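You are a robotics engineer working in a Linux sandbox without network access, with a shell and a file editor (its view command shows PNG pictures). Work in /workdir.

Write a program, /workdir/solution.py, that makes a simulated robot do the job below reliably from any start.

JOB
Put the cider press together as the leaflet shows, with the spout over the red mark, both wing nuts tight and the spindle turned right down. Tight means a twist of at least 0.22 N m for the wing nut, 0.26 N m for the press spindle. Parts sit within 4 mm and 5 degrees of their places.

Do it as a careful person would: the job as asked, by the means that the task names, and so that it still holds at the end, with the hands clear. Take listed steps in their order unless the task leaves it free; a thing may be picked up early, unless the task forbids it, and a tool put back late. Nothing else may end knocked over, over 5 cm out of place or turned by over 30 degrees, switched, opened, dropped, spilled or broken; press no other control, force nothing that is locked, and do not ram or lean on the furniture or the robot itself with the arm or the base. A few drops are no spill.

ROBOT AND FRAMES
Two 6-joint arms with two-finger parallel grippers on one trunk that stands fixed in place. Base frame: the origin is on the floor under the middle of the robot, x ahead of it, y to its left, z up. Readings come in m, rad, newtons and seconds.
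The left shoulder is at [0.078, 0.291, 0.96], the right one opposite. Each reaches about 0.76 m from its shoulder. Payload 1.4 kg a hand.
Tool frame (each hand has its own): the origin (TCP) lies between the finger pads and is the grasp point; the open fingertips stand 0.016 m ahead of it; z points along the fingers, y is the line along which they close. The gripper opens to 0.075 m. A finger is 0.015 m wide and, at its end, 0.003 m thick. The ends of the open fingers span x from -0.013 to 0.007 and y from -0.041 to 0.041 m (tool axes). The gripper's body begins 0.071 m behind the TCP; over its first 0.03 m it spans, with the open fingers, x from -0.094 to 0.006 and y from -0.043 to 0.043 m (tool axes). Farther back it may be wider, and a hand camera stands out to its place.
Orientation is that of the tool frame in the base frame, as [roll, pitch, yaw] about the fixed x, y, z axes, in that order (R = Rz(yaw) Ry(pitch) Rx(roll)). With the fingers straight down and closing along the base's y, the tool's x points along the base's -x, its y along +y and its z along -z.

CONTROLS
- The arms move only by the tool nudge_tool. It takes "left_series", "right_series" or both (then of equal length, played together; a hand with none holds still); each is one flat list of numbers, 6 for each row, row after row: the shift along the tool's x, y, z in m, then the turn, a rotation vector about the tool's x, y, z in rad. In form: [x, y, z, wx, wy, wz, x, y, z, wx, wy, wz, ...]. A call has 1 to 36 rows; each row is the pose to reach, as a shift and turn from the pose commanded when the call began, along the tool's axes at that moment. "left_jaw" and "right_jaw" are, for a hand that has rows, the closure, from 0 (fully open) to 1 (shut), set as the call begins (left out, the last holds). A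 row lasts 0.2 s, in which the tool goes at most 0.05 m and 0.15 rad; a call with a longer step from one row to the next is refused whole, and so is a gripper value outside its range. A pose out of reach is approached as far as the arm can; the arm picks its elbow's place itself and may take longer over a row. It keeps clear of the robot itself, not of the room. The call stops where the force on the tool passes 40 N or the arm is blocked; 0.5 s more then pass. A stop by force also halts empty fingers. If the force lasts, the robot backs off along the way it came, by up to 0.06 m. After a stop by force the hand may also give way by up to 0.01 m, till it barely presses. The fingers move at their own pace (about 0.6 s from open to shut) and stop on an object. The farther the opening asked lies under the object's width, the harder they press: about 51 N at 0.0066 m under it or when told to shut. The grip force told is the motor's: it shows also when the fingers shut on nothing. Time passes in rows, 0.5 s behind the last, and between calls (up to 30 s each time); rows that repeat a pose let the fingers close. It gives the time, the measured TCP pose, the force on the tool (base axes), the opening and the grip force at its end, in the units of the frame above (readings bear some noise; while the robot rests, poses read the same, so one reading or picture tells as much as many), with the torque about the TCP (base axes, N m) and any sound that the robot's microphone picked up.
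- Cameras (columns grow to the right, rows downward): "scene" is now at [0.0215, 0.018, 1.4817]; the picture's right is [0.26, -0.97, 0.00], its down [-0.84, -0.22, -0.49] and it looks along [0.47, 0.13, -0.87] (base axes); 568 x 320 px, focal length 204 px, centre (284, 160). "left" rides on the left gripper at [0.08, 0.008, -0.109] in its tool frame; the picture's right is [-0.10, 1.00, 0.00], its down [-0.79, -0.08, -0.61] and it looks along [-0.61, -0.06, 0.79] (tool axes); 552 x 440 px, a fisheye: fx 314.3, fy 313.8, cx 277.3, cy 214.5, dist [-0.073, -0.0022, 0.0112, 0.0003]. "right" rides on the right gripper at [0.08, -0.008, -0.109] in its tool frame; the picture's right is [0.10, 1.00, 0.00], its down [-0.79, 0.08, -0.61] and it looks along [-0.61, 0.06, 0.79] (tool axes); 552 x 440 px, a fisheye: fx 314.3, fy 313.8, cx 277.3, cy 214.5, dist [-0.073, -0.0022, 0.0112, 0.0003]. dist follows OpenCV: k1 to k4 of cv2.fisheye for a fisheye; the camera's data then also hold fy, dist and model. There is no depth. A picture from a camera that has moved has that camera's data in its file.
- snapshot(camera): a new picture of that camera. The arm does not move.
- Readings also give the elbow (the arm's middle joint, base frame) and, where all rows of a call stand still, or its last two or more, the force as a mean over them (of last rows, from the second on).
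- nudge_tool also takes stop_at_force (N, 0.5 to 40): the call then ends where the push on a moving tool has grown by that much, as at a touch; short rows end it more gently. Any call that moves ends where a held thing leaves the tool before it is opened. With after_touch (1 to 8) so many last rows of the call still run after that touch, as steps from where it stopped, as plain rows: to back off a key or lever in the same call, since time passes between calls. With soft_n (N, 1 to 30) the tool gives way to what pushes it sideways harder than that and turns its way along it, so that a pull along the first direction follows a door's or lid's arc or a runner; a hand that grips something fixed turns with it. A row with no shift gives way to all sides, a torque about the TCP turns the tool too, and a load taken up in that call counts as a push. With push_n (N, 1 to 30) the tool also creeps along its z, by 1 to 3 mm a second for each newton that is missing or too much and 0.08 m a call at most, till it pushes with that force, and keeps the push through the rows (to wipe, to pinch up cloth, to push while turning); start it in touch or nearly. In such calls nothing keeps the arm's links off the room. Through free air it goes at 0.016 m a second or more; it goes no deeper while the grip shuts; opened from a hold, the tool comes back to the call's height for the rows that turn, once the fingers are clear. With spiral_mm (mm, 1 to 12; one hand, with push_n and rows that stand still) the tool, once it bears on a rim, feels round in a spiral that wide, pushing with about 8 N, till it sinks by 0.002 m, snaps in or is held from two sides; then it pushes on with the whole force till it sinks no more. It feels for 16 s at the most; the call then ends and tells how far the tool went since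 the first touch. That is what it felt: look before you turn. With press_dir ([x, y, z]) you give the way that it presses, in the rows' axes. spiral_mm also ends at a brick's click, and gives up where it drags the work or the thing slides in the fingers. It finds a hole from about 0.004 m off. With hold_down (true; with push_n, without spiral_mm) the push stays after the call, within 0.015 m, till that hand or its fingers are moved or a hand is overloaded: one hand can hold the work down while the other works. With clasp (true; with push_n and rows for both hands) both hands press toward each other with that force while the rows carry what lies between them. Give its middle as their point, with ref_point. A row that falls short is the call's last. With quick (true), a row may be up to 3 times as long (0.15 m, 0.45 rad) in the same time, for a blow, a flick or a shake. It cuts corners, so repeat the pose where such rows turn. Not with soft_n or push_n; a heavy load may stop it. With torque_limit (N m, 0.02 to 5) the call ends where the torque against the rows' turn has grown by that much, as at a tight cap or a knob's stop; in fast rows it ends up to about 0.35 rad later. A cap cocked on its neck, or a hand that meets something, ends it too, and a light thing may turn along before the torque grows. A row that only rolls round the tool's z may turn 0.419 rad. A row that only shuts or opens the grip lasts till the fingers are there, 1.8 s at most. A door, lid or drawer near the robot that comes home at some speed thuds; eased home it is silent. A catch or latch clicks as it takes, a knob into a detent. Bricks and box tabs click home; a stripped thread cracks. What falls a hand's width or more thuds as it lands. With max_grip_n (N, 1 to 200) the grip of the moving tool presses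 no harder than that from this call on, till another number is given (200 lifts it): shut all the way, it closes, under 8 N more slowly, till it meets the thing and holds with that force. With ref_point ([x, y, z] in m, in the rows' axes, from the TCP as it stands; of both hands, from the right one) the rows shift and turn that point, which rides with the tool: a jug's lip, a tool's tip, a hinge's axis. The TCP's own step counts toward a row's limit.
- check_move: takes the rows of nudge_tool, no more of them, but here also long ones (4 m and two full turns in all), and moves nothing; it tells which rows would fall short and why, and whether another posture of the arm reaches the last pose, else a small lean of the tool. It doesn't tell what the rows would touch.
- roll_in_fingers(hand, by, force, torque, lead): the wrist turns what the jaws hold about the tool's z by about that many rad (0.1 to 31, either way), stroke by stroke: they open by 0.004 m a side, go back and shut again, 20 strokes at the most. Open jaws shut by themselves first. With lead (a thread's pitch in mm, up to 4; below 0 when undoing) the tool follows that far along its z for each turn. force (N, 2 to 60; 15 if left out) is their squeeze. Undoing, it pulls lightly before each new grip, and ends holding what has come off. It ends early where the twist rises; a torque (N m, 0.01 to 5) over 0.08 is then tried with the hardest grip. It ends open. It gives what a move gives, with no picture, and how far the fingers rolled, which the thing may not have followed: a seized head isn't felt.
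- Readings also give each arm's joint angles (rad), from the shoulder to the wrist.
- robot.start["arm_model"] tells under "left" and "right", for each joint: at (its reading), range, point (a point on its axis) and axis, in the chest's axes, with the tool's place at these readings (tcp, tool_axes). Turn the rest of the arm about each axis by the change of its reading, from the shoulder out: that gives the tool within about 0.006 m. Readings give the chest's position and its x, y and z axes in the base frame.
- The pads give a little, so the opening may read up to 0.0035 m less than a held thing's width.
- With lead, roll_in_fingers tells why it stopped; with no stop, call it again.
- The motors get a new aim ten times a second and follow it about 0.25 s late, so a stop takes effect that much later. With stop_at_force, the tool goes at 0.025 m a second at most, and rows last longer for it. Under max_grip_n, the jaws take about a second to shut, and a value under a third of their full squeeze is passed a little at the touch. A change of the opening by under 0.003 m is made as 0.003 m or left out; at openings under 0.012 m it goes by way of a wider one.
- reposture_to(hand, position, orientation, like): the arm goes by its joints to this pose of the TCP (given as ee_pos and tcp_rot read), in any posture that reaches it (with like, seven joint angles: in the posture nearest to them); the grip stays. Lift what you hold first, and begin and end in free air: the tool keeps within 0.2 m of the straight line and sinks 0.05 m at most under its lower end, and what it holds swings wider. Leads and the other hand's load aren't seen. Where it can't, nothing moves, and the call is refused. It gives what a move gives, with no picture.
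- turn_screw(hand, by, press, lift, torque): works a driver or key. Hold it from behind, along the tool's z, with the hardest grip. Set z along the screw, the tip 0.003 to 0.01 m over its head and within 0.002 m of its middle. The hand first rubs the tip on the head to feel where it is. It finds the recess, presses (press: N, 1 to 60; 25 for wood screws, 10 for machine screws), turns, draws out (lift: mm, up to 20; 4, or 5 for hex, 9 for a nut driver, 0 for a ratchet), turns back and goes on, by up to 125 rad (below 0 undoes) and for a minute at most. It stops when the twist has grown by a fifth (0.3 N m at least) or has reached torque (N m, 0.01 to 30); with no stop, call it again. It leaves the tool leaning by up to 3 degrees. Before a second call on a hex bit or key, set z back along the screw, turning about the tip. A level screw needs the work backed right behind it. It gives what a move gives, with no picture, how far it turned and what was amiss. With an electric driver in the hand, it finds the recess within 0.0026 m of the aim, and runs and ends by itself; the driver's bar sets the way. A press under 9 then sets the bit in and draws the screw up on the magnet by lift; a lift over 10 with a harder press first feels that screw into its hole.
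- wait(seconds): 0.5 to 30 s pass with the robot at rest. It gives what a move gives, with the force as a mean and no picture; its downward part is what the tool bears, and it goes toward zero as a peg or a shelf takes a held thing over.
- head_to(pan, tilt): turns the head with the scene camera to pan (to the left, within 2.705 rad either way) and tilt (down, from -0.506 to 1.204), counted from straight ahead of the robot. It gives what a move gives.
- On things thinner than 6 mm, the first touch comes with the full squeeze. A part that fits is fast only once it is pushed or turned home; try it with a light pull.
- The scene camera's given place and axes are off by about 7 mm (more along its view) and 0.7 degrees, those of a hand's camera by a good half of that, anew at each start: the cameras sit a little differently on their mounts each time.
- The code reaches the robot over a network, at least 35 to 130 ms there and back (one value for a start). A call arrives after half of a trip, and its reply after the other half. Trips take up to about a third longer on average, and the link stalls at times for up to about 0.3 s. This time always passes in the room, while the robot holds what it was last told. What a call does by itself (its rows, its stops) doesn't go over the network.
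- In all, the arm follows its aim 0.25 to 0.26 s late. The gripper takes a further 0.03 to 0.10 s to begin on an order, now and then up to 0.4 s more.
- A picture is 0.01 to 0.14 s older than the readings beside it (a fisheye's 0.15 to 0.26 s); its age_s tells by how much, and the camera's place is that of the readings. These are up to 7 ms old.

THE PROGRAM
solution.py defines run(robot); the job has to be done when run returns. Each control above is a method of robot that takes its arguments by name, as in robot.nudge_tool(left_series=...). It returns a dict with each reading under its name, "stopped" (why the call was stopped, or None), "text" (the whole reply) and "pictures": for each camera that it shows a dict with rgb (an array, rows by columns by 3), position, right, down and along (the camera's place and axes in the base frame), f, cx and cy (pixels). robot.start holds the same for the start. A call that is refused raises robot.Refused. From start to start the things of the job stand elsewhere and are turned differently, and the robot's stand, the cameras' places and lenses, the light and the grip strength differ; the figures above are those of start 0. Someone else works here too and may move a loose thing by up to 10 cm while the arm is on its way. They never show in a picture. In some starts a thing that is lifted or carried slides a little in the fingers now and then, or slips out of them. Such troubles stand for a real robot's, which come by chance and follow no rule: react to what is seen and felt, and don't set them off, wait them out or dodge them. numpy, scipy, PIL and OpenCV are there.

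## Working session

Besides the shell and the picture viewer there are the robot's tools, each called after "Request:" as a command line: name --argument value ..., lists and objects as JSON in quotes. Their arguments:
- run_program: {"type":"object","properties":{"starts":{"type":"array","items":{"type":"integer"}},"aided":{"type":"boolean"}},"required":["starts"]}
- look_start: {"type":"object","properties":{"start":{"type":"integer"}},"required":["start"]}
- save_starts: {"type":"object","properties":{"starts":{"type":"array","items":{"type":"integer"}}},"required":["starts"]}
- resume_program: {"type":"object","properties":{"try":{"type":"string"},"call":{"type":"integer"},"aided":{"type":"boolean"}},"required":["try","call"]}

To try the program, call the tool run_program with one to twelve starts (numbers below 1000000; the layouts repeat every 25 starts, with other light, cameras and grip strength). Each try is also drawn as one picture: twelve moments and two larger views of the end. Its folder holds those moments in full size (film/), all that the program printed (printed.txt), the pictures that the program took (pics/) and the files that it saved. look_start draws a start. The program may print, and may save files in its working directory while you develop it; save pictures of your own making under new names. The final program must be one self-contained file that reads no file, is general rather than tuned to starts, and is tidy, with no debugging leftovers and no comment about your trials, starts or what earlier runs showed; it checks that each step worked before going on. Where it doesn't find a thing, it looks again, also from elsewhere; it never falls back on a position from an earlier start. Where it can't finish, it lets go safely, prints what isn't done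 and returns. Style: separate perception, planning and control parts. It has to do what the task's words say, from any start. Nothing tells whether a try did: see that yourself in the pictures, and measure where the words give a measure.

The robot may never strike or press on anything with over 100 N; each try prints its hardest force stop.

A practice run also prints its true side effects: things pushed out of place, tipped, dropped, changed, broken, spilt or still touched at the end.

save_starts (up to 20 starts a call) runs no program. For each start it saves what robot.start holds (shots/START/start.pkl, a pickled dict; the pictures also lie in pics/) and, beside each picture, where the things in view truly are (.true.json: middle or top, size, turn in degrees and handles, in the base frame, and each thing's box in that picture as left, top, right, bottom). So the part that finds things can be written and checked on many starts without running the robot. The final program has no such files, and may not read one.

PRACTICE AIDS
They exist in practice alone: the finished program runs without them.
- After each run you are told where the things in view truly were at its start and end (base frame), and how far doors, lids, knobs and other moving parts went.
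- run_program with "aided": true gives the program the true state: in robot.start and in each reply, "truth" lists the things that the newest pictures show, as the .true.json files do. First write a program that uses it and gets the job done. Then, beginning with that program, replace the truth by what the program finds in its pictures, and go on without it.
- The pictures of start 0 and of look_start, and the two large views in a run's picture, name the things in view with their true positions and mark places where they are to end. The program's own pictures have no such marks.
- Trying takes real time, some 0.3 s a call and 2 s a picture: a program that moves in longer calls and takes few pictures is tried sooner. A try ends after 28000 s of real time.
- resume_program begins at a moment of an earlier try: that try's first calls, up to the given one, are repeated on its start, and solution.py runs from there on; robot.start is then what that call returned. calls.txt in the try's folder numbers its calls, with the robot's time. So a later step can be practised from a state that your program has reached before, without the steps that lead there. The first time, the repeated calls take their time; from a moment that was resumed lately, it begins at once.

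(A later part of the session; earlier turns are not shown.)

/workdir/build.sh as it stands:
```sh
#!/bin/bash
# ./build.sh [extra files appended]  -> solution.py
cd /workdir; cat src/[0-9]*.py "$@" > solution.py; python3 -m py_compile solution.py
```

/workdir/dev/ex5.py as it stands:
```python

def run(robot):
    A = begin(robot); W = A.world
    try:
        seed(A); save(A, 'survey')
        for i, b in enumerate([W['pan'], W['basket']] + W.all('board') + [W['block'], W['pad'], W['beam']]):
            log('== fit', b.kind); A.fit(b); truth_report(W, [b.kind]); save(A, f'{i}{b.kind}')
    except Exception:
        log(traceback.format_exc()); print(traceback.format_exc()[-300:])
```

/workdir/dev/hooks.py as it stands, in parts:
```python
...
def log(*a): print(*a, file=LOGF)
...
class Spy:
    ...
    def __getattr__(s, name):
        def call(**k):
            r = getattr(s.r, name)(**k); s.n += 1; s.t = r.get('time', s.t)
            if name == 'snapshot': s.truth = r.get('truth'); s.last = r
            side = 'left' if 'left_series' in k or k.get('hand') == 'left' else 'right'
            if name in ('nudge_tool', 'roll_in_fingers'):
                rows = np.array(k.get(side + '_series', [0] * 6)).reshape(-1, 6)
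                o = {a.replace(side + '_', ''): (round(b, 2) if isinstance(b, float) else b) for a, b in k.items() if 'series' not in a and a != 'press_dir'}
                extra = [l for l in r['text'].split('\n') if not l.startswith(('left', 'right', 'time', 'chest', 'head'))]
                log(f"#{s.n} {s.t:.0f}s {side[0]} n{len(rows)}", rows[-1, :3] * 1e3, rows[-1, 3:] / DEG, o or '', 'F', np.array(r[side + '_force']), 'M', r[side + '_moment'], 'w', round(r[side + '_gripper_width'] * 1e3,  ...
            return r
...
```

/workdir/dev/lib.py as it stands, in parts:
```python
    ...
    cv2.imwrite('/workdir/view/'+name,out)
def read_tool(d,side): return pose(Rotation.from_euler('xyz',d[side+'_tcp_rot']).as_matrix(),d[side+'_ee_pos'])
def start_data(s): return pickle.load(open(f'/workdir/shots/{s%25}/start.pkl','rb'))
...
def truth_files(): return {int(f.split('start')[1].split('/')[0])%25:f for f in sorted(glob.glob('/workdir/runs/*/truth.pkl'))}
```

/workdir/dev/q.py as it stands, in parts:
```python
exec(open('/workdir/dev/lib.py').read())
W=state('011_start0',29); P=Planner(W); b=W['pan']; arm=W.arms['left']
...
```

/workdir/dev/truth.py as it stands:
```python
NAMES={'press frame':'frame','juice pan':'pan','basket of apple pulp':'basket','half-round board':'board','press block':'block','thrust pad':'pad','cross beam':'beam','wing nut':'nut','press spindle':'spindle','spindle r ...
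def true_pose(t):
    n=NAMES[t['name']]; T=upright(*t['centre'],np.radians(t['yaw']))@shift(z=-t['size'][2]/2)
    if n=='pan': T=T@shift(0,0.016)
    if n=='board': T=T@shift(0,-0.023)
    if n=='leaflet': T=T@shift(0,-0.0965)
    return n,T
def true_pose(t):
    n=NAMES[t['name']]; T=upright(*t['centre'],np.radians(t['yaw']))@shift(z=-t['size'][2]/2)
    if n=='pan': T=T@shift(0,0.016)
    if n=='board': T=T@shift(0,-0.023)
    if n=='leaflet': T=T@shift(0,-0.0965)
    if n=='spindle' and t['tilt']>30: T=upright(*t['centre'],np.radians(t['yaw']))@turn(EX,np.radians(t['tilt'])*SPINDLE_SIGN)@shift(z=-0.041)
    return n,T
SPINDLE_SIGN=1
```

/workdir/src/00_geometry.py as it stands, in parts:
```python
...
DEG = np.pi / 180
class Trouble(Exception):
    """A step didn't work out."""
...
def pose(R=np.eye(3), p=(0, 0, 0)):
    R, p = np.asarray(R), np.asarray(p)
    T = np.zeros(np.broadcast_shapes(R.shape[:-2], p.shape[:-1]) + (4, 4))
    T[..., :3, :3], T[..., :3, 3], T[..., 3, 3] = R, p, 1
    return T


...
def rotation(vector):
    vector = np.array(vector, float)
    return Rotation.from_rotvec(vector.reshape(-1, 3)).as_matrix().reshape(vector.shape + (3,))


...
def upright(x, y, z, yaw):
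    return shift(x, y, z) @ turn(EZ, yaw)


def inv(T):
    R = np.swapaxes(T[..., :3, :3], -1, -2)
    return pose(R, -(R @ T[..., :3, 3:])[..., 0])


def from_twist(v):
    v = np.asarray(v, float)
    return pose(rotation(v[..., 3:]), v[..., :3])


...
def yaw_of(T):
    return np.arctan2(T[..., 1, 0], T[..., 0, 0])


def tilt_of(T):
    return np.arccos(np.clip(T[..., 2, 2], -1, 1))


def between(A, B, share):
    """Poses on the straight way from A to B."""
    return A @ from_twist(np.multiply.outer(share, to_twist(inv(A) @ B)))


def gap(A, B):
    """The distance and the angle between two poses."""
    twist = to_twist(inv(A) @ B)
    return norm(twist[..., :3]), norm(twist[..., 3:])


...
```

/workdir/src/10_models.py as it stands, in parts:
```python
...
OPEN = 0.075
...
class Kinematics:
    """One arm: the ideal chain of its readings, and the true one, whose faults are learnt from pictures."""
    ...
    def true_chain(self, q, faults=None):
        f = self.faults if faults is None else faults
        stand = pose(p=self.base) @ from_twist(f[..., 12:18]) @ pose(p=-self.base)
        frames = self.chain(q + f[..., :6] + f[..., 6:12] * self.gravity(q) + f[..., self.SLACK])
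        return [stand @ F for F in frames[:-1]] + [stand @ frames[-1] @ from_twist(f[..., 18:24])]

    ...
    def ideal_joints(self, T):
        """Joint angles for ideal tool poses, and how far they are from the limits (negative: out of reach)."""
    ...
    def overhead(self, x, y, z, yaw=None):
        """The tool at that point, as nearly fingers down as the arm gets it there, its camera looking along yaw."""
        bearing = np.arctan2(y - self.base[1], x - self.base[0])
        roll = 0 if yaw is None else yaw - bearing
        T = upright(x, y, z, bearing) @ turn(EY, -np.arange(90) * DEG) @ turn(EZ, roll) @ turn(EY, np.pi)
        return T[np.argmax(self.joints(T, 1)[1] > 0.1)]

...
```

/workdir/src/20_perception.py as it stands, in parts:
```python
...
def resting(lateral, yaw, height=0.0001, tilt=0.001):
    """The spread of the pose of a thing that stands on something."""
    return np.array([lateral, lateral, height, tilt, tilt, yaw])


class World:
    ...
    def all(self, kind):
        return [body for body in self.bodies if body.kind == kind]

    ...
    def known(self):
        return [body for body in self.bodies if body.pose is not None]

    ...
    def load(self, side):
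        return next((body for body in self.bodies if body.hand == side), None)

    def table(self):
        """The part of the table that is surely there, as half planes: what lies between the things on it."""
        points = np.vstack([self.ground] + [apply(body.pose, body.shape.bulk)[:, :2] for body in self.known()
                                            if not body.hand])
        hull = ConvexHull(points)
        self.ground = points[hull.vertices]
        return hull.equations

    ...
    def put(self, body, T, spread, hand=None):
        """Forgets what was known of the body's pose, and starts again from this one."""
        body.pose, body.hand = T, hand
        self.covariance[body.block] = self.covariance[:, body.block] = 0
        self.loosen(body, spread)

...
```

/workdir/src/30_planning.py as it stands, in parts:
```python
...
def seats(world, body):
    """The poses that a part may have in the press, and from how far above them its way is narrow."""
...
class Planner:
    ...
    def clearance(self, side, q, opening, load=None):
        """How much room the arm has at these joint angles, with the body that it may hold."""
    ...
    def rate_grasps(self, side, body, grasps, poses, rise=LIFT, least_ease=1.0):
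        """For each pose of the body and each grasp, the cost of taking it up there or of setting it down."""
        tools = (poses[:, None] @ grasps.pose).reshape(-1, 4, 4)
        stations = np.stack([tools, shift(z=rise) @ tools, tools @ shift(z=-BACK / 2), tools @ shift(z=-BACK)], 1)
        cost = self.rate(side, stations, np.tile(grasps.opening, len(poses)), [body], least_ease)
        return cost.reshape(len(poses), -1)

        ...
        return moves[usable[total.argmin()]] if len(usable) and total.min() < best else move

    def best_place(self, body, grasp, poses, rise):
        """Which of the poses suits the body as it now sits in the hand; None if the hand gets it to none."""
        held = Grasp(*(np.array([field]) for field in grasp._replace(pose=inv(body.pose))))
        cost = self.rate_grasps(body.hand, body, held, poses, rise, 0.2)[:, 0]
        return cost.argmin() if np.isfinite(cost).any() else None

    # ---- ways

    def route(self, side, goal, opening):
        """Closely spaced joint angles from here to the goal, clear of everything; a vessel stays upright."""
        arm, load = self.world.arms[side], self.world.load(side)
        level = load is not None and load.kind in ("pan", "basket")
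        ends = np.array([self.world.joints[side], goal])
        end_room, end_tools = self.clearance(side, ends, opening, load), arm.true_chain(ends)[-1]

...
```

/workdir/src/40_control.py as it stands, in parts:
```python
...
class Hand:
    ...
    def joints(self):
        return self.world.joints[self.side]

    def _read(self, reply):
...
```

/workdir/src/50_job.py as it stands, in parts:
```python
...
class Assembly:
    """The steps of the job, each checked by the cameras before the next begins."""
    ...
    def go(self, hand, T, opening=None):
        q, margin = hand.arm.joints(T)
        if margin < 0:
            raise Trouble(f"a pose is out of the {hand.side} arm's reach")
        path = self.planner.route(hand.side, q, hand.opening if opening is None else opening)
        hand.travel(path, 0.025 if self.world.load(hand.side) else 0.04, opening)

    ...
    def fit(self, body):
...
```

```bash
cd /workdir && python3 - <<'E'
s=open('src/30_planning.py').read()
a=s.index("    # ---- ways")
s=s[:a].rstrip()+'''


class Route:
    """The search for a way of one arm that is clear of everything. A vessel in the hand stays upright."""

    WEIGHTS = np.array([0.55, 0.55, 0.4, 0.28, 0.2, 0.14])      # about how far the hand moves for each joint's turn

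    def __init__(self, planner, side, goal, opening):
        self.planner, self.side, self.opening, self.rng = planner, side, opening, planner.rng
        self.arm, self.load = planner.world.arms[side], planner.world.load(side)
        self.level = self.load is not None and self.load.kind in ("pan", "basket")
        self.ends = np.array([planner.world.joints[side], goal])
        self.end_room = planner.clearance(side, self.ends, opening, self.load)
        self.end_tools = self.arm.true_chain(self.ends)[-1]

    def _way(self, a, b):
        """The free beginning of the straight way from a to b, and whether that is all of it."""
        q = np.linspace(a, b, int(100 * np.abs(b - a) @ self.WEIGHTS) + 3)
        good = np.ones(len(q), bool)
        if self.level:
            poses = between(*(self.arm.true_chain(q[[0, -1]])[-1] @ self.load.pose), np.linspace(0, 1, len(q)))
            q, margin = self.arm.joints(poses @ inv(self.load.pose), 2)
            good = (margin > 0.005) & (np.abs(np.diff(q, axis=0, prepend=q[:1])).max(1) < 0.2)
        distance, angle = gap(self.arm.true_chain(q)[-1][:, None], self.end_tools)
        needed = np.minimum((self.end_room - 0.002 + 0.12 * (distance + 0.1 * angle)).min(1), 0.016)
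        good &= self.planner.clearance(self.side, q, self.opening, self.load) > needed
        return (q[1:], True) if good[1:].all() else (q[1:max(1, good[1:].argmin() - 1)], False)

    def _waypoints(self, count):
        share = np.clip(self.rng.uniform(-0.6, 1.6, count), 0, 1)[:, None]
        tools = self.arm.true_chain(self.ends[0] + share * (self.ends[1] - self.ends[0]))[-1]
        scale = self.rng.uniform(0.2, 1, (count, 1))
        moved = scale * (self.rng.normal(0, 0.08, (count, 3)) + [0, 0, 0.1])
        if self.level:
            poses = tools @ self.load.pose
            yaw = yaw_of(poses) + scale[:, 0] ** 2 * self.rng.normal(0, 0.8, count)
            tools = upright(*(poses[:, :3, 3] + moved).T, yaw) @ inv(self.load.pose)
        else:
            turned = rotation(scale ** 2 * self.rng.normal(0, 0.3, (count, 3)))
            tools = pose(turned @ tools[:, :3, :3], tools[:, :3, 3] + moved)
        q, margin = self.arm.joints(tools, 1)
        q = q[margin > 0.03]
        return q[self.planner.clearance(self.side, q, self.opening, self.load) > 0.008]

    def _grow(self, tree, target):
        """Extends the nearest path of the tree toward the target."""
        path = min(tree, key=lambda path: np.abs(path[-1] - target) @ self.WEIGHTS)
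        way, whole = self._way(path[-1], target)
        if len(way):
            tree.append(np.vstack([path, way]))
        return np.vstack([path, way]), whole

    def _shorten(self, path):
        for _ in range(25):
            i, j = np.sort(np.clip(self.rng.integers(-len(path) // 4, len(path) * 5 // 4, 2), 0, len(path) - 1))
            way, whole = self._way(path[i], path[j])
            if whole and len(way) < j - i:
                path = np.vstack([path[:i + 1], way, path[j + 1:]])
        return path

    def find(self):
        """Closely spaced joint angles from here to the goal."""
        way, whole = self._way(*self.ends)
        if whole:
            return way
        trees = [[self.ends[:1]], [self.ends[1:]]]
        for i, waypoint in enumerate(self._waypoints(1500)):
            one, _ = self._grow(trees[i % 2], waypoint)
            other, whole = self._grow(trees[1 - i % 2], one[-1])
            if whole:
                path = np.vstack([one, other[-2::-1]])
                return self._shorten(path[::-1] if i % 2 else path)[1:]
        raise Trouble(f"no free way for the {self.side} arm")
'''
open('src/30_planning.py','w').write(s)
s=open('src/50_job.py').read()
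s=s.replace("path = self.planner.route(hand.side, q, hand.opening if opening is None else opening)","path = Route(self.planner, hand.side, q, hand.opening if opening is None else opening).find()")
open('src/50_job.py','w').write(s)
E
cat > dev/fake.py <<'E'
"""kinematic stand-in: perfect perception, no physics"""
exec(open('/workdir/dev/lib.py').read())
class Fake:
    Refused=RuntimeError
    def __init__(s):
        s.start=start_data(0); s.T={k:read_tool(s.start,k) for k in ('left','right')}; s.w={'left':OPEN,'right':OPEN}; s.t=0; s.n=0; s.looks=0; s.width=0
    def reply(s):
        r=dict(stopped=None,time=s.t,text='')
        for k,T in s.T.items(): r.update({k+'_ee_pos':T[:3,3],k+'_tcp_rot':Rotation.from_matrix(T[:3,:3]).as_euler('xyz'),k+'_force':[0,0,0],k+'_moment':[0,0,0],k+'_gripper_width':s.w[k]})
        return r
    def nudge_tool(s,**k):
        side='left' if 'left_series' in k else 'right'; rows=np.array(k[side+'_series']).reshape(-1,6); assert len(rows)<=36
        P=s.T[side]@from_twist(np.vstack([np.zeros(6),rows])); d,a=gap(P[:-1],P[1:]); assert d.max()<0.05 and a.max()<0.15,(d.max(),a.max())
        m=Kinematics(side).ideal_joints(P)[1].min(); assert m>-0.001,m
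        s.T[side]=P[-1]; s.t+=0.2*len(rows)+0.6; s.n+=1
        if side+'_jaw' in k: s.w[side]=max(OPEN*(1-k[side+'_jaw']),s.width if k[side+'_jaw']==1 else 0)
        return s.reply()
def fake_assembly(f):
    r=Fake(); A=Assembly(r); W=A.world
    for t in pickle.load(open(f,'rb')):
        n,T=true_pose(t); b=[b for b in W.all(n) if b.pose is None][0]; W.put(b,T,resting(0.001,0.01))
    W.table()
    for side,h in A.hands.items():
        r.T[side]=h.arm.overhead(0.22,0.5*h.arm.sign,1.06); h._read(r.reply()); h.aim=h.reading; W.mounts[side]=h.nominal_mount
    def look(hand,*d):
        r.looks+=1
        for b in W.known(): b.support=0.8
    A.look=look
    pick=A.pick
    def p(hand,body,grasp,*a,**k): r.width=grasp.width; A.log.append(hand.side[0]+f'{180-tilt_of(body.pose@grasp.pose)/DEG:.0f}'); return pick(hand,body,grasp,*a,**k)
    A.pick=p; A.log=[]
    return A
E
cat > dev/p3.py <<'E'
exec(open('/workdir/dev/fake.py').read())
import traceback
F=truth_files()
for k in [int(a) for a in sys.argv[2:]] or sorted(F)[int(sys.argv[1])::2]:
    A=fake_assembly(F[k]); W=A.world; t=time.time(); out=[]
    for b in [W['pan'],W['basket']]+W.all('board')+[W['block'],W['pad'],W['beam']]+W.all('nut')+[W['spindle']]:
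        A.log.clear(); t1=time.time()
        try: A.fit(b)
        except Exception as e:
            A.log.append('X:'+(str(e)[:14] if isinstance(e,Trouble) else repr(e)[:30])); W.put(b,seats(W,b)[0][0],resting(0.001,0.01)); b.fitted=True
            for h in A.hands.values(): A.robot.T[h.side]=h.arm.overhead(0.22,0.5*h.arm.sign,1.06); h._read(A.robot.reply()); h.aim=h.reading
        out.append(b.kind[:3]+' '+''.join(A.log)+(f'({time.time()-t1:.0f}s)' if time.time()-t1>5 else ''))
    print(k,'|'.join(out),f'{time.time()-t:.0f}s sim {A.robot.t:.0f}s looks {A.robot.looks}',flush=True)
E
cat > par.sh <<'E'
#!/bin/bash
# runs a dev script twice (arg 0 and 1) in parallel
export OMP_NUM_THREADS=1 OPENBLAS_NUM_THREADS=1; cd /workdir
timeout 570 python3 $1 0 "${@:2}" > /tmp/a0 2>&1 & timeout 570 python3 $1 1 "${@:2}" > /tmp/a1 2>&1; wait; cat /tmp/a0 /tmp/a1
E
chmod +x par.sh; ./par.sh dev/p3.py
```

```text
0 pan l8(11s)|bas l15(8s)|boa l22|boa r15|blo r15|pad r15|bea l0|nut r15|nut r30|spi l22 36s sim 225s looks 60
2 pan l22(25s)|bas l45(6s)|boa r45|boa r30r38(9s)|blo l15|pad l23|bea l38(6s)|nut l22|nut r30|spi X:AttributeError("'NoneType' obj 57s sim 222s looks 60
4 pan l8(7s)|bas l38|boa l0(10s)|boa l0|blo l38|pad l38|bea l0|nut l15|nut r38|spi l30 37s sim 216s looks 60
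6 pan l15(9s)|bas l30|boa l23|boa l22|blo r0l8(8s)|pad r38|bea l0|nut r30|nut l8|spi l70 39s sim 250s looks 66
8 pan l22(16s)|bas l22(7s)|boa l30|boa r38|blo l0|pad l30|bea l8|nut r22|nut l45|spi r32 42s sim 239s looks 60
10 pan l8(16s)|bas l30|boa l0|boa l0|blo l22|pad r8l8(8s)|bea l22|nut r38|nut r8l15(8s)|spi X:ValueError('cannot reshape arr 50s sim 240s looks 66
13 pan l15(6s)|bas l30|boa l15|boa l23|blo X:AttributeError("'NoneType' obj|pad r15|bea l8|nut r15|nut r30|spi r16 24s sim 184s looks 54
16 pan l15(23s)|bas l45|boa l0|boa l0|blo l15(5s)|pad l22|bea r30l7(6s)|nut r38|nut r0l15(10s)|spi r28 64s sim 267s looks 72
20 pan l22(15s)|bas l22(8s)|boa l22(5s)|boa l30|blo l0(6s)|pad l8|bea l30(13s)|nut X:AttributeError("'NoneType' obj|nut l15|spi l9(5s) 61s sim 188s looks 54
1 pan l22(22s)|bas l22(6s)|boa l38|boa l0|blo l0|pad l30|bea l8|nut r38|nut r8l15(7s)|spi l31 52s sim 238s looks 66
3 pan l15(8s)|bas l22|boa l8(5s)|boa r0l23(5s)|blo X:AttributeError("'NoneType' obj|pad l22|bea l0|nut l15(11s)|nut l30|spi l34 43s sim 219s looks 60
5 pan l38(9s)|bas l30|boa r30|boa r30|blo l0|pad l8|bea l30|nut r22|nut l45|spi X:AttributeError("'NoneType' obj 27s sim 200s looks 54
7 pan l7(23s)|bas l8(5s)|boa l0|boa r15l7(11s)|blo l8|pad l0(6s)|bea l15|nut r38|nut r0l15(7s)|spi r36 67s sim 284s looks 72
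9 pan l8(12s)|bas l30(7s)|boa l22|boa l23|blo X:AttributeError("'NoneType' obj|pad l8|bea l8|nut r30|nut l8|spi r45 43s sim 201s looks 54
11 pan l22(16s)|bas l23(7s)|boa r45|boa l0|blo l15|pad r38|bea l38|nut r30|nut r45l22(8s)|spi X:AttributeError("'NoneType' obj 47s sim 234s looks 60
14 pan l15(15s)|bas l8(5s)|boa X:ValueError('cannot reshape arr|boa r22|blo r22|pad l0|bea l0|nut l15|nut l30|spi l22 34s sim 181s looks 54
19 pan l8l15|bas l30(7s)|boa l0|boa r0l0|blo l15|pad l15|bea X:AttributeError("'NoneType' obj|nut l30|nut r38|spi r57 29s sim 230s looks 66
24 pan l22(11s)|bas l22(7s)|boa l15|boa r38(6s)|blo r30l8(6s)|pad l30|bea l0|nut X:AttributeError("'NoneType' obj|nut l15|spi l16 44s sim 211s looks 60
```

```bash
cd /workdir && sed -i 's/return cost.reshape(len(poses), -1)/return cost.reshape(len(poses), len(grasps.pose))/' src/30_planning.py && ./build.sh dev/hooks.py dev/seed.py dev/ex5.py
```

```text
(no output)
```

Request:
run_program --starts '[0,8,12,15]' --aided true

```text
start 0: the program ran to its end; ended at 285 s after 160 calls; force stops 0; side effects: none; picture: runs/012_start0/film.png
truly, at the start (base frame, m): press frame middle [0.294, 0.11, 0.844], turned 180.0 degrees; juice pan middle [0.302, 0.341, 0.752], turned -8.0 degrees; basket of apple pulp middle [0.606, 0.355, 0.785], turned 15.0 degrees; half-round board middle [0.253, -0.183, 0.756], turned 44.0 degrees; half-round board middle [0.461, -0.299, 0.756], turned 180.0 degrees; press block middle [0.474, -0.029, 0.751], turned -5.0 degrees; thrust pad middle [0.49, -0.231, 0.751], turned -33.0 degrees; cross beam middle [0.308, -0.029, 0.749], turned -9.0 degrees; wing nut middle [0.341, -0.313, 0.75], turned -33.0 degrees; wing nut middle [0.382, -0.246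, 0.75], turned 178.0 degrees; press spindle middle [0.541, 0.179, 0.787], turned -96.0 degrees; spindle rest middle [0.541, 0.179, 0.757], turned -96.0 degrees
truly, at the end (base frame, m): press frame middle [0.294, 0.109, 0.844], turned 180.0 degrees; juice pan middle [0.293, 0.123, 0.778], turned -180.0 degrees; basket of apple pulp middle [0.295, 0.108, 0.815], turned 18.0 degrees; half-round board middle [0.296, 0.085, 0.858], turned 180.0 degrees; half-round board middle [0.294, 0.132, 0.858], turned 0.0 degrees; press block middle [0.293, 0.109, 0.885], turned 0.0 degrees; thrust pad middle [0.293, 0.108, 0.901], turned 15.0 degrees; cross beam middle [0.3, 0.111, 0.957], turned -180.0 degrees; wing nut middle [0.341, -0.313, 0.75], turned -33.0 degrees; wing nut middle [0.382, -0.246, 0.75], turned 178.0 degrees; press spindle middle [0.541, 0.179, 0.787], turned -96.0 degrees; spindle rest middle [0.541, 0.179, 0.757], turned -96.0 degrees

start 8: the program ran to its end; ended at 384 s after 193 calls; force stops 0; side effects: none; picture: runs/012_start8/film.png
truly, at the start (base frame, m): press frame middle [0.374, 0.202, 0.844], turned -99.0 degrees; juice pan middle [0.322, 0.472, 0.752], turned 105.0 degrees; basket of apple pulp middle [0.548, 0.482, 0.785], turned 59.0 degrees; half-round board middle [0.262, -0.13, 0.756], turned -50.0 degrees; half-round board middle [0.559, -0.231, 0.756], turned -105.0 degrees; press block middle [0.391, -0.094, 0.751], turned 112.0 degrees; thrust pad middle [0.479, -0.129, 0.751], turned 23.0 degrees; cross beam middle [0.433, 0.023, 0.749], turned -2.0 degrees; wing nut middle [0.357, -0.27, 0.75], turned -152.0 degrees; wing nut middle [0.488, -0.2, 0.75], turned -121.0 degrees; press spindle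 middle [0.608, 0.009, 0.751], turned -113.0 degrees; spindle rest middle [0.558, 0.115, 0.757], turned -90.0 degrees
truly, at the end (base frame, m): press frame middle [0.374, 0.202, 0.844], turned -99.0 degrees; juice pan middle [0.358, 0.204, 0.778], turned -99.0 degrees; basket of apple pulp middle [0.375, 0.202, 0.815], turned -27.0 degrees; half-round board middle [0.398, 0.198, 0.858], turned -99.0 degrees; half-round board middle [0.351, 0.205, 0.858], turned 80.0 degrees; press block middle [0.375, 0.202, 0.885], turned -98.0 degrees; thrust pad middle [0.372, 0.202, 0.904], turned 65.0 degrees; cross beam middle [0.373, 0.202, 0.931], turned -99.0 degrees; wing nut middle [0.357, -0.27, 0.75], turned -152.0 degrees; wing nut middle [0.488, -0.2, 0.75], turned -121.0 degrees; press spindle middle [0.608, 0.009, 0.751], turned -113.0 degrees; spindle rest middle [0.558, 0.115, 0.757], turned -90.0 degrees

start 12: the program ran to its end; ended at 50 s after 29 calls; force stops 0; side effects: cider pan is still touched; picture: runs/012_start12/film.png
truly, at the start (base frame, m): press frame middle [0.455, 0.145, 0.844], turned -90.0 degrees; juice pan middle [0.362, 0.465, 0.752], turned -147.0 degrees; basket of apple pulp middle [0.604, 0.373, 0.785], turned 161.0 degrees; half-round board middle [0.273, -0.06, 0.756], turned 133.0 degrees; half-round board middle [0.305, 0.079, 0.756], turned 0.0 degrees; press block middle [0.331, -0.213, 0.751], turned -85.0 degrees; thrust pad middle [0.444, -0.086, 0.751], turned 138.0 degrees; cross beam middle [0.485, -0.033, 0.749], turned 0.0 degrees; wing nut middle [0.395, -0.283, 0.75], turned -20.0 degrees; wing nut middle [0.51, -0.097, 0.75], turned -6.0 degrees; press spindle middle [0.637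, -0.128, 0.751], turned -147.0 degrees; spindle rest middle [0.608, 0.065, 0.757], turned -90.0 degrees
truly, at the end (base frame, m): press frame middle [0.455, 0.145, 0.844], turned -90.0 degrees; juice pan middle [0.368, 0.469, 0.777], turned -152.0 degrees; basket of apple pulp middle [0.604, 0.373, 0.785], turned 161.0 degrees; half-round board middle [0.273, -0.06, 0.756], turned 133.0 degrees; half-round board middle [0.305, 0.079, 0.756], turned 0.0 degrees; press block middle [0.331, -0.213, 0.751], turned -85.0 degrees; thrust pad middle [0.444, -0.086, 0.751], turned 138.0 degrees; cross beam middle [0.485, -0.033, 0.749], turned 0.0 degrees; wing nut middle [0.395, -0.283, 0.75], turned -20.0 degrees; wing nut middle [0.51, -0.097, 0.75], turned -6.0 degrees; press spindle middle [0.637, -0.128, 0.751], turned -147.0 degrees; spindle rest middle [0.608, 0.065, 0.757], turned -90.0 degrees
^^^^^^^^^^^^^^
  File "solution.py", line 1254, in go
    path = Route(self.planner, hand.side, q, hand.opening if opening is None else opening).find()
  File "solution.py", line 1125, in find
    raise Trouble(f"no free way for the {self.side} arm")
<run_path>.Trouble: no free way for the left arm

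start 15: the program ran to its end; ended at 350 s after 198 calls; force stops 0; side effects: none; picture: runs/012_start15/film.png
truly, at the start (base frame, m): press frame middle [0.465, 0.189, 0.844], turned -92.0 degrees; juice pan middle [0.359, 0.472, 0.752], turned 77.0 degrees; basket of apple pulp middle [0.556, 0.434, 0.785], turned -7.0 degrees; half-round board middle [0.324, -0.085, 0.756], turned 129.0 degrees; half-round board middle [0.449, -0.076, 0.756], turned -142.0 degrees; press block middle [0.554, -0.205, 0.751], turned -93.0 degrees; thrust pad middle [0.557, -0.095, 0.751], turned -169.0 degrees; cross beam middle [0.485, 0.017, 0.749], turned 0.0 degrees; wing nut middle [0.401, -0.228, 0.75], turned -25.0 degrees; wing nut middle [0.47, -0.211, 0.75], turned -113.0 degrees; press spindle middle [0.65, 0.274, 0.751], turned 56.0 degrees; spindle rest middle [0.608, 0.115, 0.757], turned -90.0 degrees
truly, at the end (base frame, m): press frame middle [0.465, 0.189, 0.844], turned -92.0 degrees; juice pan middle [0.449, 0.19, 0.778], turned -92.0 degrees; basket of apple pulp middle [0.466, 0.191, 0.815], turned -75.0 degrees; half-round board middle [0.442, 0.191, 0.858], turned 89.0 degrees; half-round board middle [0.49, 0.19, 0.858], turned -93.0 degrees; press block middle [0.463, 0.189, 0.885], turned -92.0 degrees; thrust pad middle [0.464, 0.189, 0.901], turned -107.0 degrees; cross beam middle [0.464, 0.189, 0.931], turned -92.0 degrees; wing nut middle [0.401, -0.228, 0.75], turned -25.0 degrees; wing nut middle [0.47, -0.211, 0.75], turned -113.0 degrees; press spindle middle [0.65, 0.274, 0.751], turned 56.0 degrees; spindle rest middle [0.608, 0.115, 0.757], turned -90.0 degrees; leaflet middle [0.797, -0.046, 0.873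], turned -88.0 degrees
```

```bash
cd /workdir; grep -h TRUE runs/012_start{0,8,15}/log.txt; sed -n '/== fit beam/,$p' runs/012_start0/log.txt | cut -c1-190;  sed -n '/== fit pad/,/== fit beam/p' runs/012_start8/log.txt | cut -c1-190
```

```text
  TRUE pan in frame [ 1.  2. 26.] 0 tilt 0 est [ 0.4  1.3 26.1] 0
  TRUE basket in frame [-1.  1. 30.] -162 tilt 0 est [-1.2  2.  29.9] -161
  TRUE board in frame [ -2.   1. 102.] 0 tilt 0 est [ -2.1   1.3 102.9] 0
  TRUE board in frame [-167.  385.    0.] 0 tilt 0 est [-169.9  385.6   -0.8] 0
  TRUE board in frame [ -2.   1. 102.] 0 tilt 0 est [ -2.4   1.  102.8] 0
  TRUE board in frame [  0.  -0. 102.] -180 tilt 0 est [ -0.5   1.  103.1] -180
  TRUE block in frame [  1.   0. 134.] -180 tilt 0 est [  0.5  -0.2 134.7] 180
  TRUE pad in frame [  1.   1. 150.] -166 tilt 0 est [  0.9   0.4 150.2] -165
  TRUE beam in frame [ -6.  -2. 208.] 0 tilt 0 est [ -6.3  -1.3 205.5] 0
  TRUE pan in frame [ 0.5 -0.1 26. ] 0 tilt 0 est [ 0.  -0.1 26.4] 1
  TRUE basket in frame [-0.2  1.  30. ] 72 tilt 0 est [ 0.2  0.8 30.5] 72
  TRUE board in frame [  0.2   1.3 102. ] 0 tilt 0 est [ -0.1   1.2 102.4] 0
  TRUE board in frame [396.3 227.6   0. ] -6 tilt 0 est [396.7 226.7   0.7] -6
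  TRUE board in frame [  0.2   1.3 102. ] 0 tilt 0 est [ -0.3   1.5 102.5] 0
  TRUE board in frame [  1.   -0.2 102. ] 179 tilt 0 est [ -0.2   0.4 103.5] 179
  TRUE block in frame [  0.   0. 134.] 1 tilt 0 est [ -0.3   0.8 134. ] 0
  TRUE pad in frame [  0.3  -2.  153. ] 164 tilt 15 est [ -0.3   0.3 152. ] 165
  TRUE beam in frame [  0.2  -1.  182. ] 0 tilt 0 est [ -0.7  -0.2 182.9] 0
  TRUE pan in frame [-0.4 -0.  26. ] 0 tilt 0 est [-1.  -0.3 26.2] 0
  TRUE basket in frame [-2.   0.9 30. ] 17 tilt 0 est [-1.9  0.9 30.5] 18
  TRUE board in frame [ -2.1   3.9 102. ] -178 tilt 0 est [ -2.8   4.2 102.5] -178
  TRUE board in frame [247.8 -21.5   0. ] -50 tilt 0 est [247.4 -21.3  -0.1] -50
  TRUE board in frame [ -1.7   1.9 102. ] -179 tilt 0 est [ -2.7   4.4 102.9] -178
  TRUE board in frame [ -0.4   1.  109. ] 1 tilt 20 est [ -1.    5.8 111.2] 0
  TRUE block in frame [  0.  -1. 134.] 0 tilt 0 est [ -0.3  -0.9 133.9] 0
  TRUE pad in frame [  0.  -1. 150.] -15 tilt 0 est [  0.1  -2.  150.8] -15
  TRUE beam in frame [  0.  -1. 182.] 0 tilt 0 est [  0.2  -0.5 182.5] 0
== fit beam
#142 255s r n13 [132.7 -97.3 129.7] [ 0.1 25.4 68.8] {'jaw': 0.36} F [-0.7  0.   1.2] M [-0.07, -0.02, 0.03] w 48.8  
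  see#143 fra0.57 pan0.55 bas0.58 bea0.90 res0.89 spi0.60 nut0.66 0.9s
#144 258s r n4 [ 1.  -0.8 21.8] [0.2 0.6 0.4]  F [0.6 0.9 2. ] M [-0.04, 0.01, 0.06] w 48.8  
#145 259s r n5 [ 1.   0.  20.5] [-0.1  0.3  0.1]  F [-0.6 -0.4  1.6] M [-0.06, -0.03, 0.09] w 48.8  
  see#146 fra0.29 pan0.25 bas0.37 bea0.80 res0.58 nut0.59 0.8s
#147 262s r n2 [0.9 0.9 0.9] [-0.2  0.  -0.1]  F [ 0.2 -1.   1. ] M [-0.03, -0.01, 0.06] w 48.8  
#148 262s r n1 [0. 0. 0.] [0. 0. 0.] {'jaw': 1.0} F [-0.1 -1.7  0. ] M [-0.01, -0.03, 0.16] w 32.0  
#149 264s r n6 [  7.7  -0.2 -28.6] [-0.2  0.   0.1]  F [ 0.3  0.5 -6.4] M [0.11, 0.0, 0.02] w 32.0  
  see#150 fra0.32 pan0.32 bas0.37 bea*0.87(1.2mm,0.3) res0.88 nut0.60 0.6s
#151 274s r n36 [  92.2  135.4 -183.9] [-43.8   2.2 166. ]  F [-2.5 -7.2 -6.4] M [0.06, 0.1, -0.02] w 32.0  
  see#152 fra0.77 pan0.67 bas0.65 bea*0.81(2.3mm,2.0) boa0.84 boa0.78 blo0.35 nut0.52 nut0.52 1.1s
#153 276s r n4 [-0.  -0.1  9.4] [-0.5  3.1 -1.5]  F [ 2.1  7.  -1.5] M [0.0, 0.1, -0.02] w 32.0  
#154 277s r n3 [ 1.2 -0.  -1.5] [ 0.2  0.7 -0. ]  F [ 2.3  7.3 -0.9] M [0.02, 0.12, -0.03] w 32.0  
#155 278s r n2 [ 0.3 -0.  -0.8] [ 0.1  0.3 -0.1]  F [ 1.4  4.3 -2.7] M [0.01, 0.09, 0.05] w 32.0  
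  see#156 fra0.77 pan0.69 bas0.59 bea*0.80(0.7mm,0.4) boa0.79 blo0.34 nut0.58 nut0.55 0.4s
#157 281s r n8 [-9.  -0.1 28.1] [ 0.3  0.6 -0. ]  F [-6.8  0.1 20.1] M [-0.2, 0.55, -0.08] w 32.0  
#158 283s r n1 [0. 0. 0.] [0. 0. 0.] {'jaw': 0.36} F [-0.4  3.6  2.2] M [-0.02, 0.02, 0.02] w 47.9  
#159 285s r n6 [  1.   -0.6 -39.9] [ 0.  -0.1  0. ]  F [-0.3 -2.6 -2.2] M [0.04, -0.03, 0.03] w 47.9  
  see#160 fra0.76 pan0.71 bas0.62 bea0.71(2.3mm,0.9) boa0.82 boa0.80 blo0.54 nut0.54 nut0.54 1.3s
  TRUE beam in frame [ -6.  -2. 208.] 0 tilt 0 est [ -6.3  -1.3 205.5] 0
== saved 6beam call 160
== fit pad
#152 313s l n12 [-133.  -297.4  135.6] [  6.7 -29.2  28.8] {'jaw': 0.39} F [-8.3  7.5  1. ] M [-0.09, 0.03, -0.02] w 46.2  
  see#153 lea0.43 bea0.80 spi0.49 pad0.62 nut0.53 nut0.49 0.8s
#154 316s l n4 [ 1.  -1.4 19.7] [0.  0.1 0.2]  F [-6.9  6.   0.4] M [0.0, 0.02, -0.05] w 46.2  
#155 317s l n5 [-1.  -0.5 20.7] [0.  0.1 0.2]  F [-7.8  7.2  1.3] M [-0.02, 0.02, 0.0] w 46.2  
  see#156 lea0.77 spi0.35 pad0.49(2.4mm,0.0) nut0.26 nut0.21 0.9s
#157 320s l n2 [ 2.   1.5 -0.8] [ 0.1 -0.   0.1]  F [ 6.3 -7.1 -2.3] M [0.05, 0.02, 0.01] w 46.2  
#158 321s l n2 [-2.1 -0.4 -1.5] [ 0.1 -0.4 -0. ]  F [-2.6  1.2 -1.2] M [-0.04, 0.03, 0.02] w 46.2  
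#159 322s l n1 [0. 0. 0.] [0. 0. 0.] {'jaw': 1.0} F [-4.2  2.1  0. ] M [0.02, -0.01, 0.02] w 28.9  
#160 324s l n6 [-13.8  -0.2 -27.4] [-0.1 -0.  -0.1]  F [ 0.8 -1.1 -4.4] M [-0.04, 0.0, 0.01] w 28.9  
  see#161 lea0.07 bea0.71 spi0.37 pad*0.58(6.9mm,1.6) nut0.45 nut0.55 0.7s
#162 330s l n19 [ 180.8  189.  -258.3] [-21.9   0.  -37. ]  F [ 4.6 -1.9 -0.6] M [-0.01, 0.07, 0.0] w 28.9  
  see#163 fra0.54 lea0.84 pan0.83 bas0.52 bea0.81 res0.89 boa0.73 boa0.71 blo0.56 spi0.46 pad*0.53(0.7mm,0.5) nut0.53 1.3s
#164 333s l n4 [ 3.5 -0.5  9. ] [-0.1  0.4 -0.3]  F [ 0.7 -0.3  0.8] M [0.01, 0.09, -0.01] w 28.9  
#165 334s l n2 [-0.2 -0.2  0.7] [-0.1  0.1 -0.1]  F [-3.3  2.1 -1.7] M [-0.01, 0.06, -0.06] w 28.9  
#166 335s l n2 [-0.6  0.1 -0. ] [-0.1 -0.  -0.1]  F [-3.   0.8 -2.5] M [0.04, 0.01, -0.02] w 28.9  
  see#167 fra0.53 lea0.88 pan0.81 bas0.52 bea0.81 res0.85 boa0.71 boa0.70 blo0.57 spi0.52 pad*0.50(0.2mm,0.3) nut0.44 0.8s
#168 337s l n2 [ 0.2 -0.7  0.1] [0.2 0.1 0. ]  F [-1.7  1.  -1.1] M [-0.01, 0.06, -0.01] w 28.9  
  see#169 fra0.33 lea0.54 pan0.25 bas0.39 bea0.66 res0.73 boa0.32 boa0.47 blo0.29 spi0.41 pad*0.51(0.5mm,0.2) nut0.45 0.7s
#170 339s l n2 [ 0.5 -0.2 -0.3] [ 0.2  0.1 -0. ]  F [-2.4  1.  -1.8] M [-0.01, 0.03, -0.02] w 28.9  
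  see#171 fra0.43 lea0.74 pan0.69 bas0.49 bea0.79 res0.85 boa0.48 boa0.56 blo0.44 spi0.48 pad*0.49(0.3mm,0.1) nut0.42 0.7s
#172 342s l n4 [ 4.5 -0.5  7.8] [ 0.3  0.1 -0. ]  F [-5.1  1.6  4.3] M [0.03, 0.07, 0.07] w 28.9  
#173 343s l n1 [0. 0. 0.] [0. 0. 0.] {'jaw': 0.39} F [-2.7  0.3  2.5] M [0.08, 0.09, 0.01] w 45.9  
#174 345s l n6 [  0.8   1.  -41.1] [-0.3 -0.1  0.1]  F [ 2.5 -0.2 -1.2] M [-0.05, -0.01, -0.07] w 45.9  
  see#175 fra0.56 lea0.72 pan0.86 bas0.54 bea0.76 res0.82 boa0.73 boa0.63 blo0.55 spi0.48 pad0.42(2.8mm,0.8) nut0.44 1.3s
  TRUE pad in frame [  0.3  -2.  153. ] 164 tilt 15 est [ -0.3   0.3 152. ] 165
== saved 5pad call 175
== fit beam
```

```bash
cd /workdir && cat > dev/o.py <<'E'
"""o.py SCALE COLS run:n[,n..][@x0,y0,x1,y1] ..."""
import sys,cv2,glob,numpy as np
sc=float(sys.argv[1]); cols=int(sys.argv[2]); ims=[]
for a in sys.argv[3:]:
    run,rest=a.split(':'); ns,_,crop=rest.partition('@'); r,s=run.split('_')
    for n in ns.split(','):
        im=cv2.imread(f'/workdir/runs/{int(r):03d}_start{s}/ov/{int(n):03d}.jpg')
        if crop: x0,y0,x1,y1=map(int,crop.split(',')); im=im[y0:y1,x0:x1]
        im=cv2.resize(im,None,fx=sc,fy=sc,interpolation=cv2.INTER_AREA if sc<1 else cv2.INTER_CUBIC)
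        cv2.putText(im,n,(5,20),0,0.7,(0,255,255),2); ims.append(im)
h=max(i.shape[0] for i in ims); w=max(i.shape[1] for i in ims)
out=np.zeros((h*((len(ims)+cols-1)//cols),w*cols,3),np.uint8)
for k,i in enumerate(ims): out[k//cols*h:k//cols*h+i.shape[0],k%cols*w:k%cols*w+i.shape[1]]=i
cv2.imwrite('/workdir/view/a.png',out)
E
python3 dev/o.py 1.0 4 12_0:150,152,156,160@370,0,730,600 12_8:156,161,167,175@370,130,730,500
```

```text
(no output)
```

View /workdir/view/a.png

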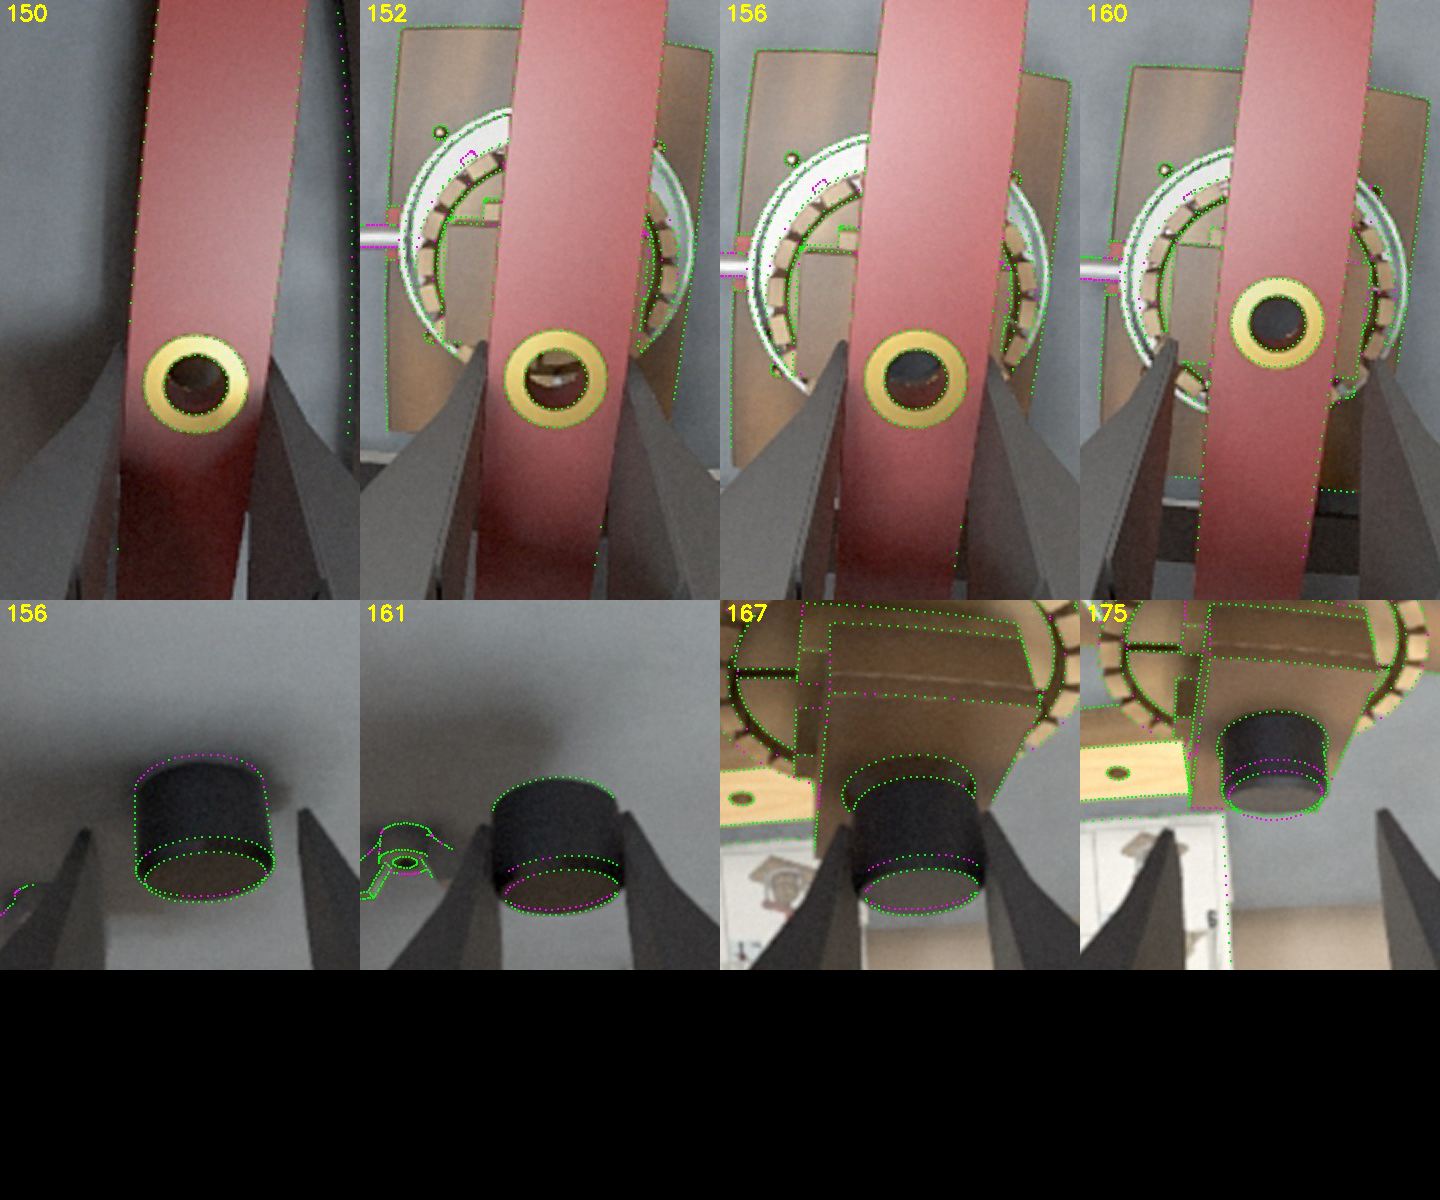

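```bash
cd /workdir && sed -n '/== fit board/,/== fit block/p' runs/012_start15/log.txt | cut -c1-170 | grep -v "^#.*n1 " | head -60
```

```text
== fit board
#68 137s l n11 [-149.2 -198.7  170.8] [ -3.4  17.4 -21.3] {'jaw': 0.63} F [-3.5  6.4 -0.1] M [-0.11, 0.0, -0.06] w 28.1  
  see#69 fra0.26 bea0.89 boa0.72 boa0.70 pad0.56 nut0.48 1.1s
#70 140s l n4 [ 2.4  1.7 21.1] [-0.2  1.1 -0.2]  F [0.2 0.9 2.8] M [-0.01, 0.05, -0.01] w 28.1  
#71 142s l n5 [ 0.6  0.3 22.2] [ 0.2  0.3 -0.2]  F [-1.4  1.4  1.6] M [0.01, 0.08, -0.04] w 28.1  
  see#72 bea0.81 boa0.64 boa0.67 0.8s
#73 144s l n2 [1.2 0.3 0.1] [0.2 0.  0. ]  F [ 3.7 -5.5  1.3] M [0.07, 0.03, 0.0] w 28.1  
#75 146s l n6 [ -3.8  -0.7 -29.4] [-0.1  0.2 -0.1]  F [-0.2 -0.2 -2.7] M [-0.05, 0.03, 0.02] w 11.0  
  see#76 fra0.05 bea0.85 boa*0.76(0.9mm,0.5) boa0.73 pad0.61 0.8s
#77 153s l n17 [ 101.   275.2 -129.7] [ 4.5 -0.2 40.1]  F [-8.1  0.8 -1.4] M [0.04, -0.03, 0.08] w 11.0  
  see#78 fra0.73 lea0.94 pan0.60 bas0.54 bea0.71 res0.84 boa*0.69(0.9mm,0.2) boa0.75 spi0.46 pad0.60 1.3s
#79 156s l n4 [ 0.6 -1.8 13.6] [0.3 0.1 0.4]  F [0.6 0.6 0.2] M [0.01, 0.03, 0.0] w 11.0  
  see#80 fra0.56 lea0.77 pan0.31 bas0.35 bea0.54 res0.68 boa*0.70(0.5mm,0.1) boa0.74 spi0.58 pad0.41 0.6s
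#81 158s l n2 [-0.4  0.5 -0.2] [ 0.1 -0.1  0. ]  F [1.1 0.  0.8] M [0.05, 0.04, -0.02] w 11.0  
  see#82 fra0.57 lea0.80 pan0.24 bas0.36 bea0.71 res0.78 boa*0.70(0.2mm,0.0) boa0.79 spi0.56 pad0.47 0.5s
#83 160s l n2 [-0.3  0.5 -0.3] [ 0.1 -0.1  0. ]  F [-4.2  0.6 -1.6] M [0.01, 0.01, 0.06] w 11.0  
  see#84 fra0.65 lea0.80 pan0.59 bas0.51 bea0.73 res0.71 boa*0.68(0.1mm,0.1) boa0.89 spi0.33 pad0.63 0.6s
#85 163s l n7 [ 4.   0.6 24.2] [-0.   0.1  0.1]  F [ 2.6 -0.5  6.2] M [-0.03, -0.07, 0.01] w 11.0  
#87 165s l n6 [ -0.3  -2.2 -42.4] [ 0.5 -0.  -0.2]  F [-0.5 -0.2 -1.8] M [0.01, -0.03, 0.0] w 28.1  
  see#88 fra0.75 lea0.93 pan0.60 bas0.55 bea0.82 res0.83 boa0.65(3.7mm,1.7) boa0.79 spi0.41 1.3s
  TRUE board in frame [ -2.1   3.9 102. ] -178 tilt 0 est [ -2.8   4.2 102.5] -178
  TRUE board in frame [247.8 -21.5   0. ] -50 tilt 0 est [247.4 -21.3  -0.1] -50
== saved 2board call 88
== fit board
#89 170s l n10 [-241.5  -21.2  134.7] [ -9.  -15.8 -38.1] {'jaw': 0.04} F [-2.3  2.3  1.9] M [0.06, 0.05, -0.06] w 72.0  
  see#90 fra0.66 lea0.95 bea0.82 res0.69 boa0.73 blo0.70 pad0.59 nut0.47 nut0.45 0.7s
#91 172s l n4 [ 1.   1.2 21.4] [-0.5  0.2 -0.6]  F [-0.4  0.   1.9] M [-0.02, 0.07, -0.03] w 72.0  
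#92 174s l n5 [-0.4  0.7 20.4] [-0.1  0.  -0.1]  F [-5.1  5.9  1.4] M [-0.02, 0.05, -0.03] w 72.0  
  see#93 bea0.84 boa0.60 blo0.46 nut0.35 nut0.29 0.7s
#94 176s l n2 [-0.1 -1.9  0.7] [ 0.2 -0.1  0.5]  F [-5.8  5.3  1.6] M [0.02, -0.01, 0.01] w 72.0  
#96 179s l n6 [-11.9  -1.5 -27.7] [ 0.1  0.  -0.2]  F [ 0.3  1.2 -3.2] M [-0.04, 0.01, -0.03] w 55.2  
  see#97 lea0.63 bea0.82 boa*0.76(1.4mm,2.6) blo0.77 pad0.57 nut0.48 nut0.47 1.1s
#98 186s l n16 [ 102.7  202.  -173.1] [-18.8  -0.1 -47. ]  F [ 5.8 -1.   1.3] M [0.02, 0.08, -0.05] w 55.2  
  see#99 fra0.56 lea0.82 pan0.66 bas0.58 bea0.71 res0.83 boa0.78 boa*0.71(0.6mm,0.6) blo0.79 spi0.46 pad0.66 1.8s
#100 189s l n4 [ 1.4  0.9 10.4] [-0.4  0.2 -0.5]  F [-3.   1.  -1.4] M [-0.02, -0.01, -0.05] w 55.2  
#101 190s l n2 [ 0.9 -0.1  0.7] [-0.1  0.2  0. ]  F [ 1.4 -0.5  0.9] M [-0.03, 0.03, -0.07] w 55.2  
  see#102 fra0.54 lea0.84 pan0.69 bas0.55 bea0.67 res0.84 boa0.77 boa*0.69(0.2mm,0.2) blo0.76 spi0.37 pad0.64 0.9s
#103 194s l n8 [ 8.3  1.3 24.1] [-0.3  0.3  0. ]  F [ 0.8  0.8 19.5] M [0.18, 0.39, -0.05] w 55.2  
#105 196s l n6 [ -3.1  -2.  -42.9] [-0.  -1.2 -0.2]  F [ 2.7 -0.1 -1.1] M [-0.04, -0.04, -0.05] w 72.0  
  see#106 fra0.56 lea0.50 pan0.68 bas0.50 bea0.70 res0.80 boa0.16 boa0.34(1.9mm,0.6) blo0.77 spi0.46 pad0.63 1.7s
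  TRUE board in frame [ -1.7   1.9 102. ] -179 tilt 0 est [ -2.7   4.4 102.9] -178
  TRUE board in frame [ -0.4   1.  109. ] 1 tilt 20 est [ -1.    5.8 111.2] 0
== saved 3board call 106
== fit block
```

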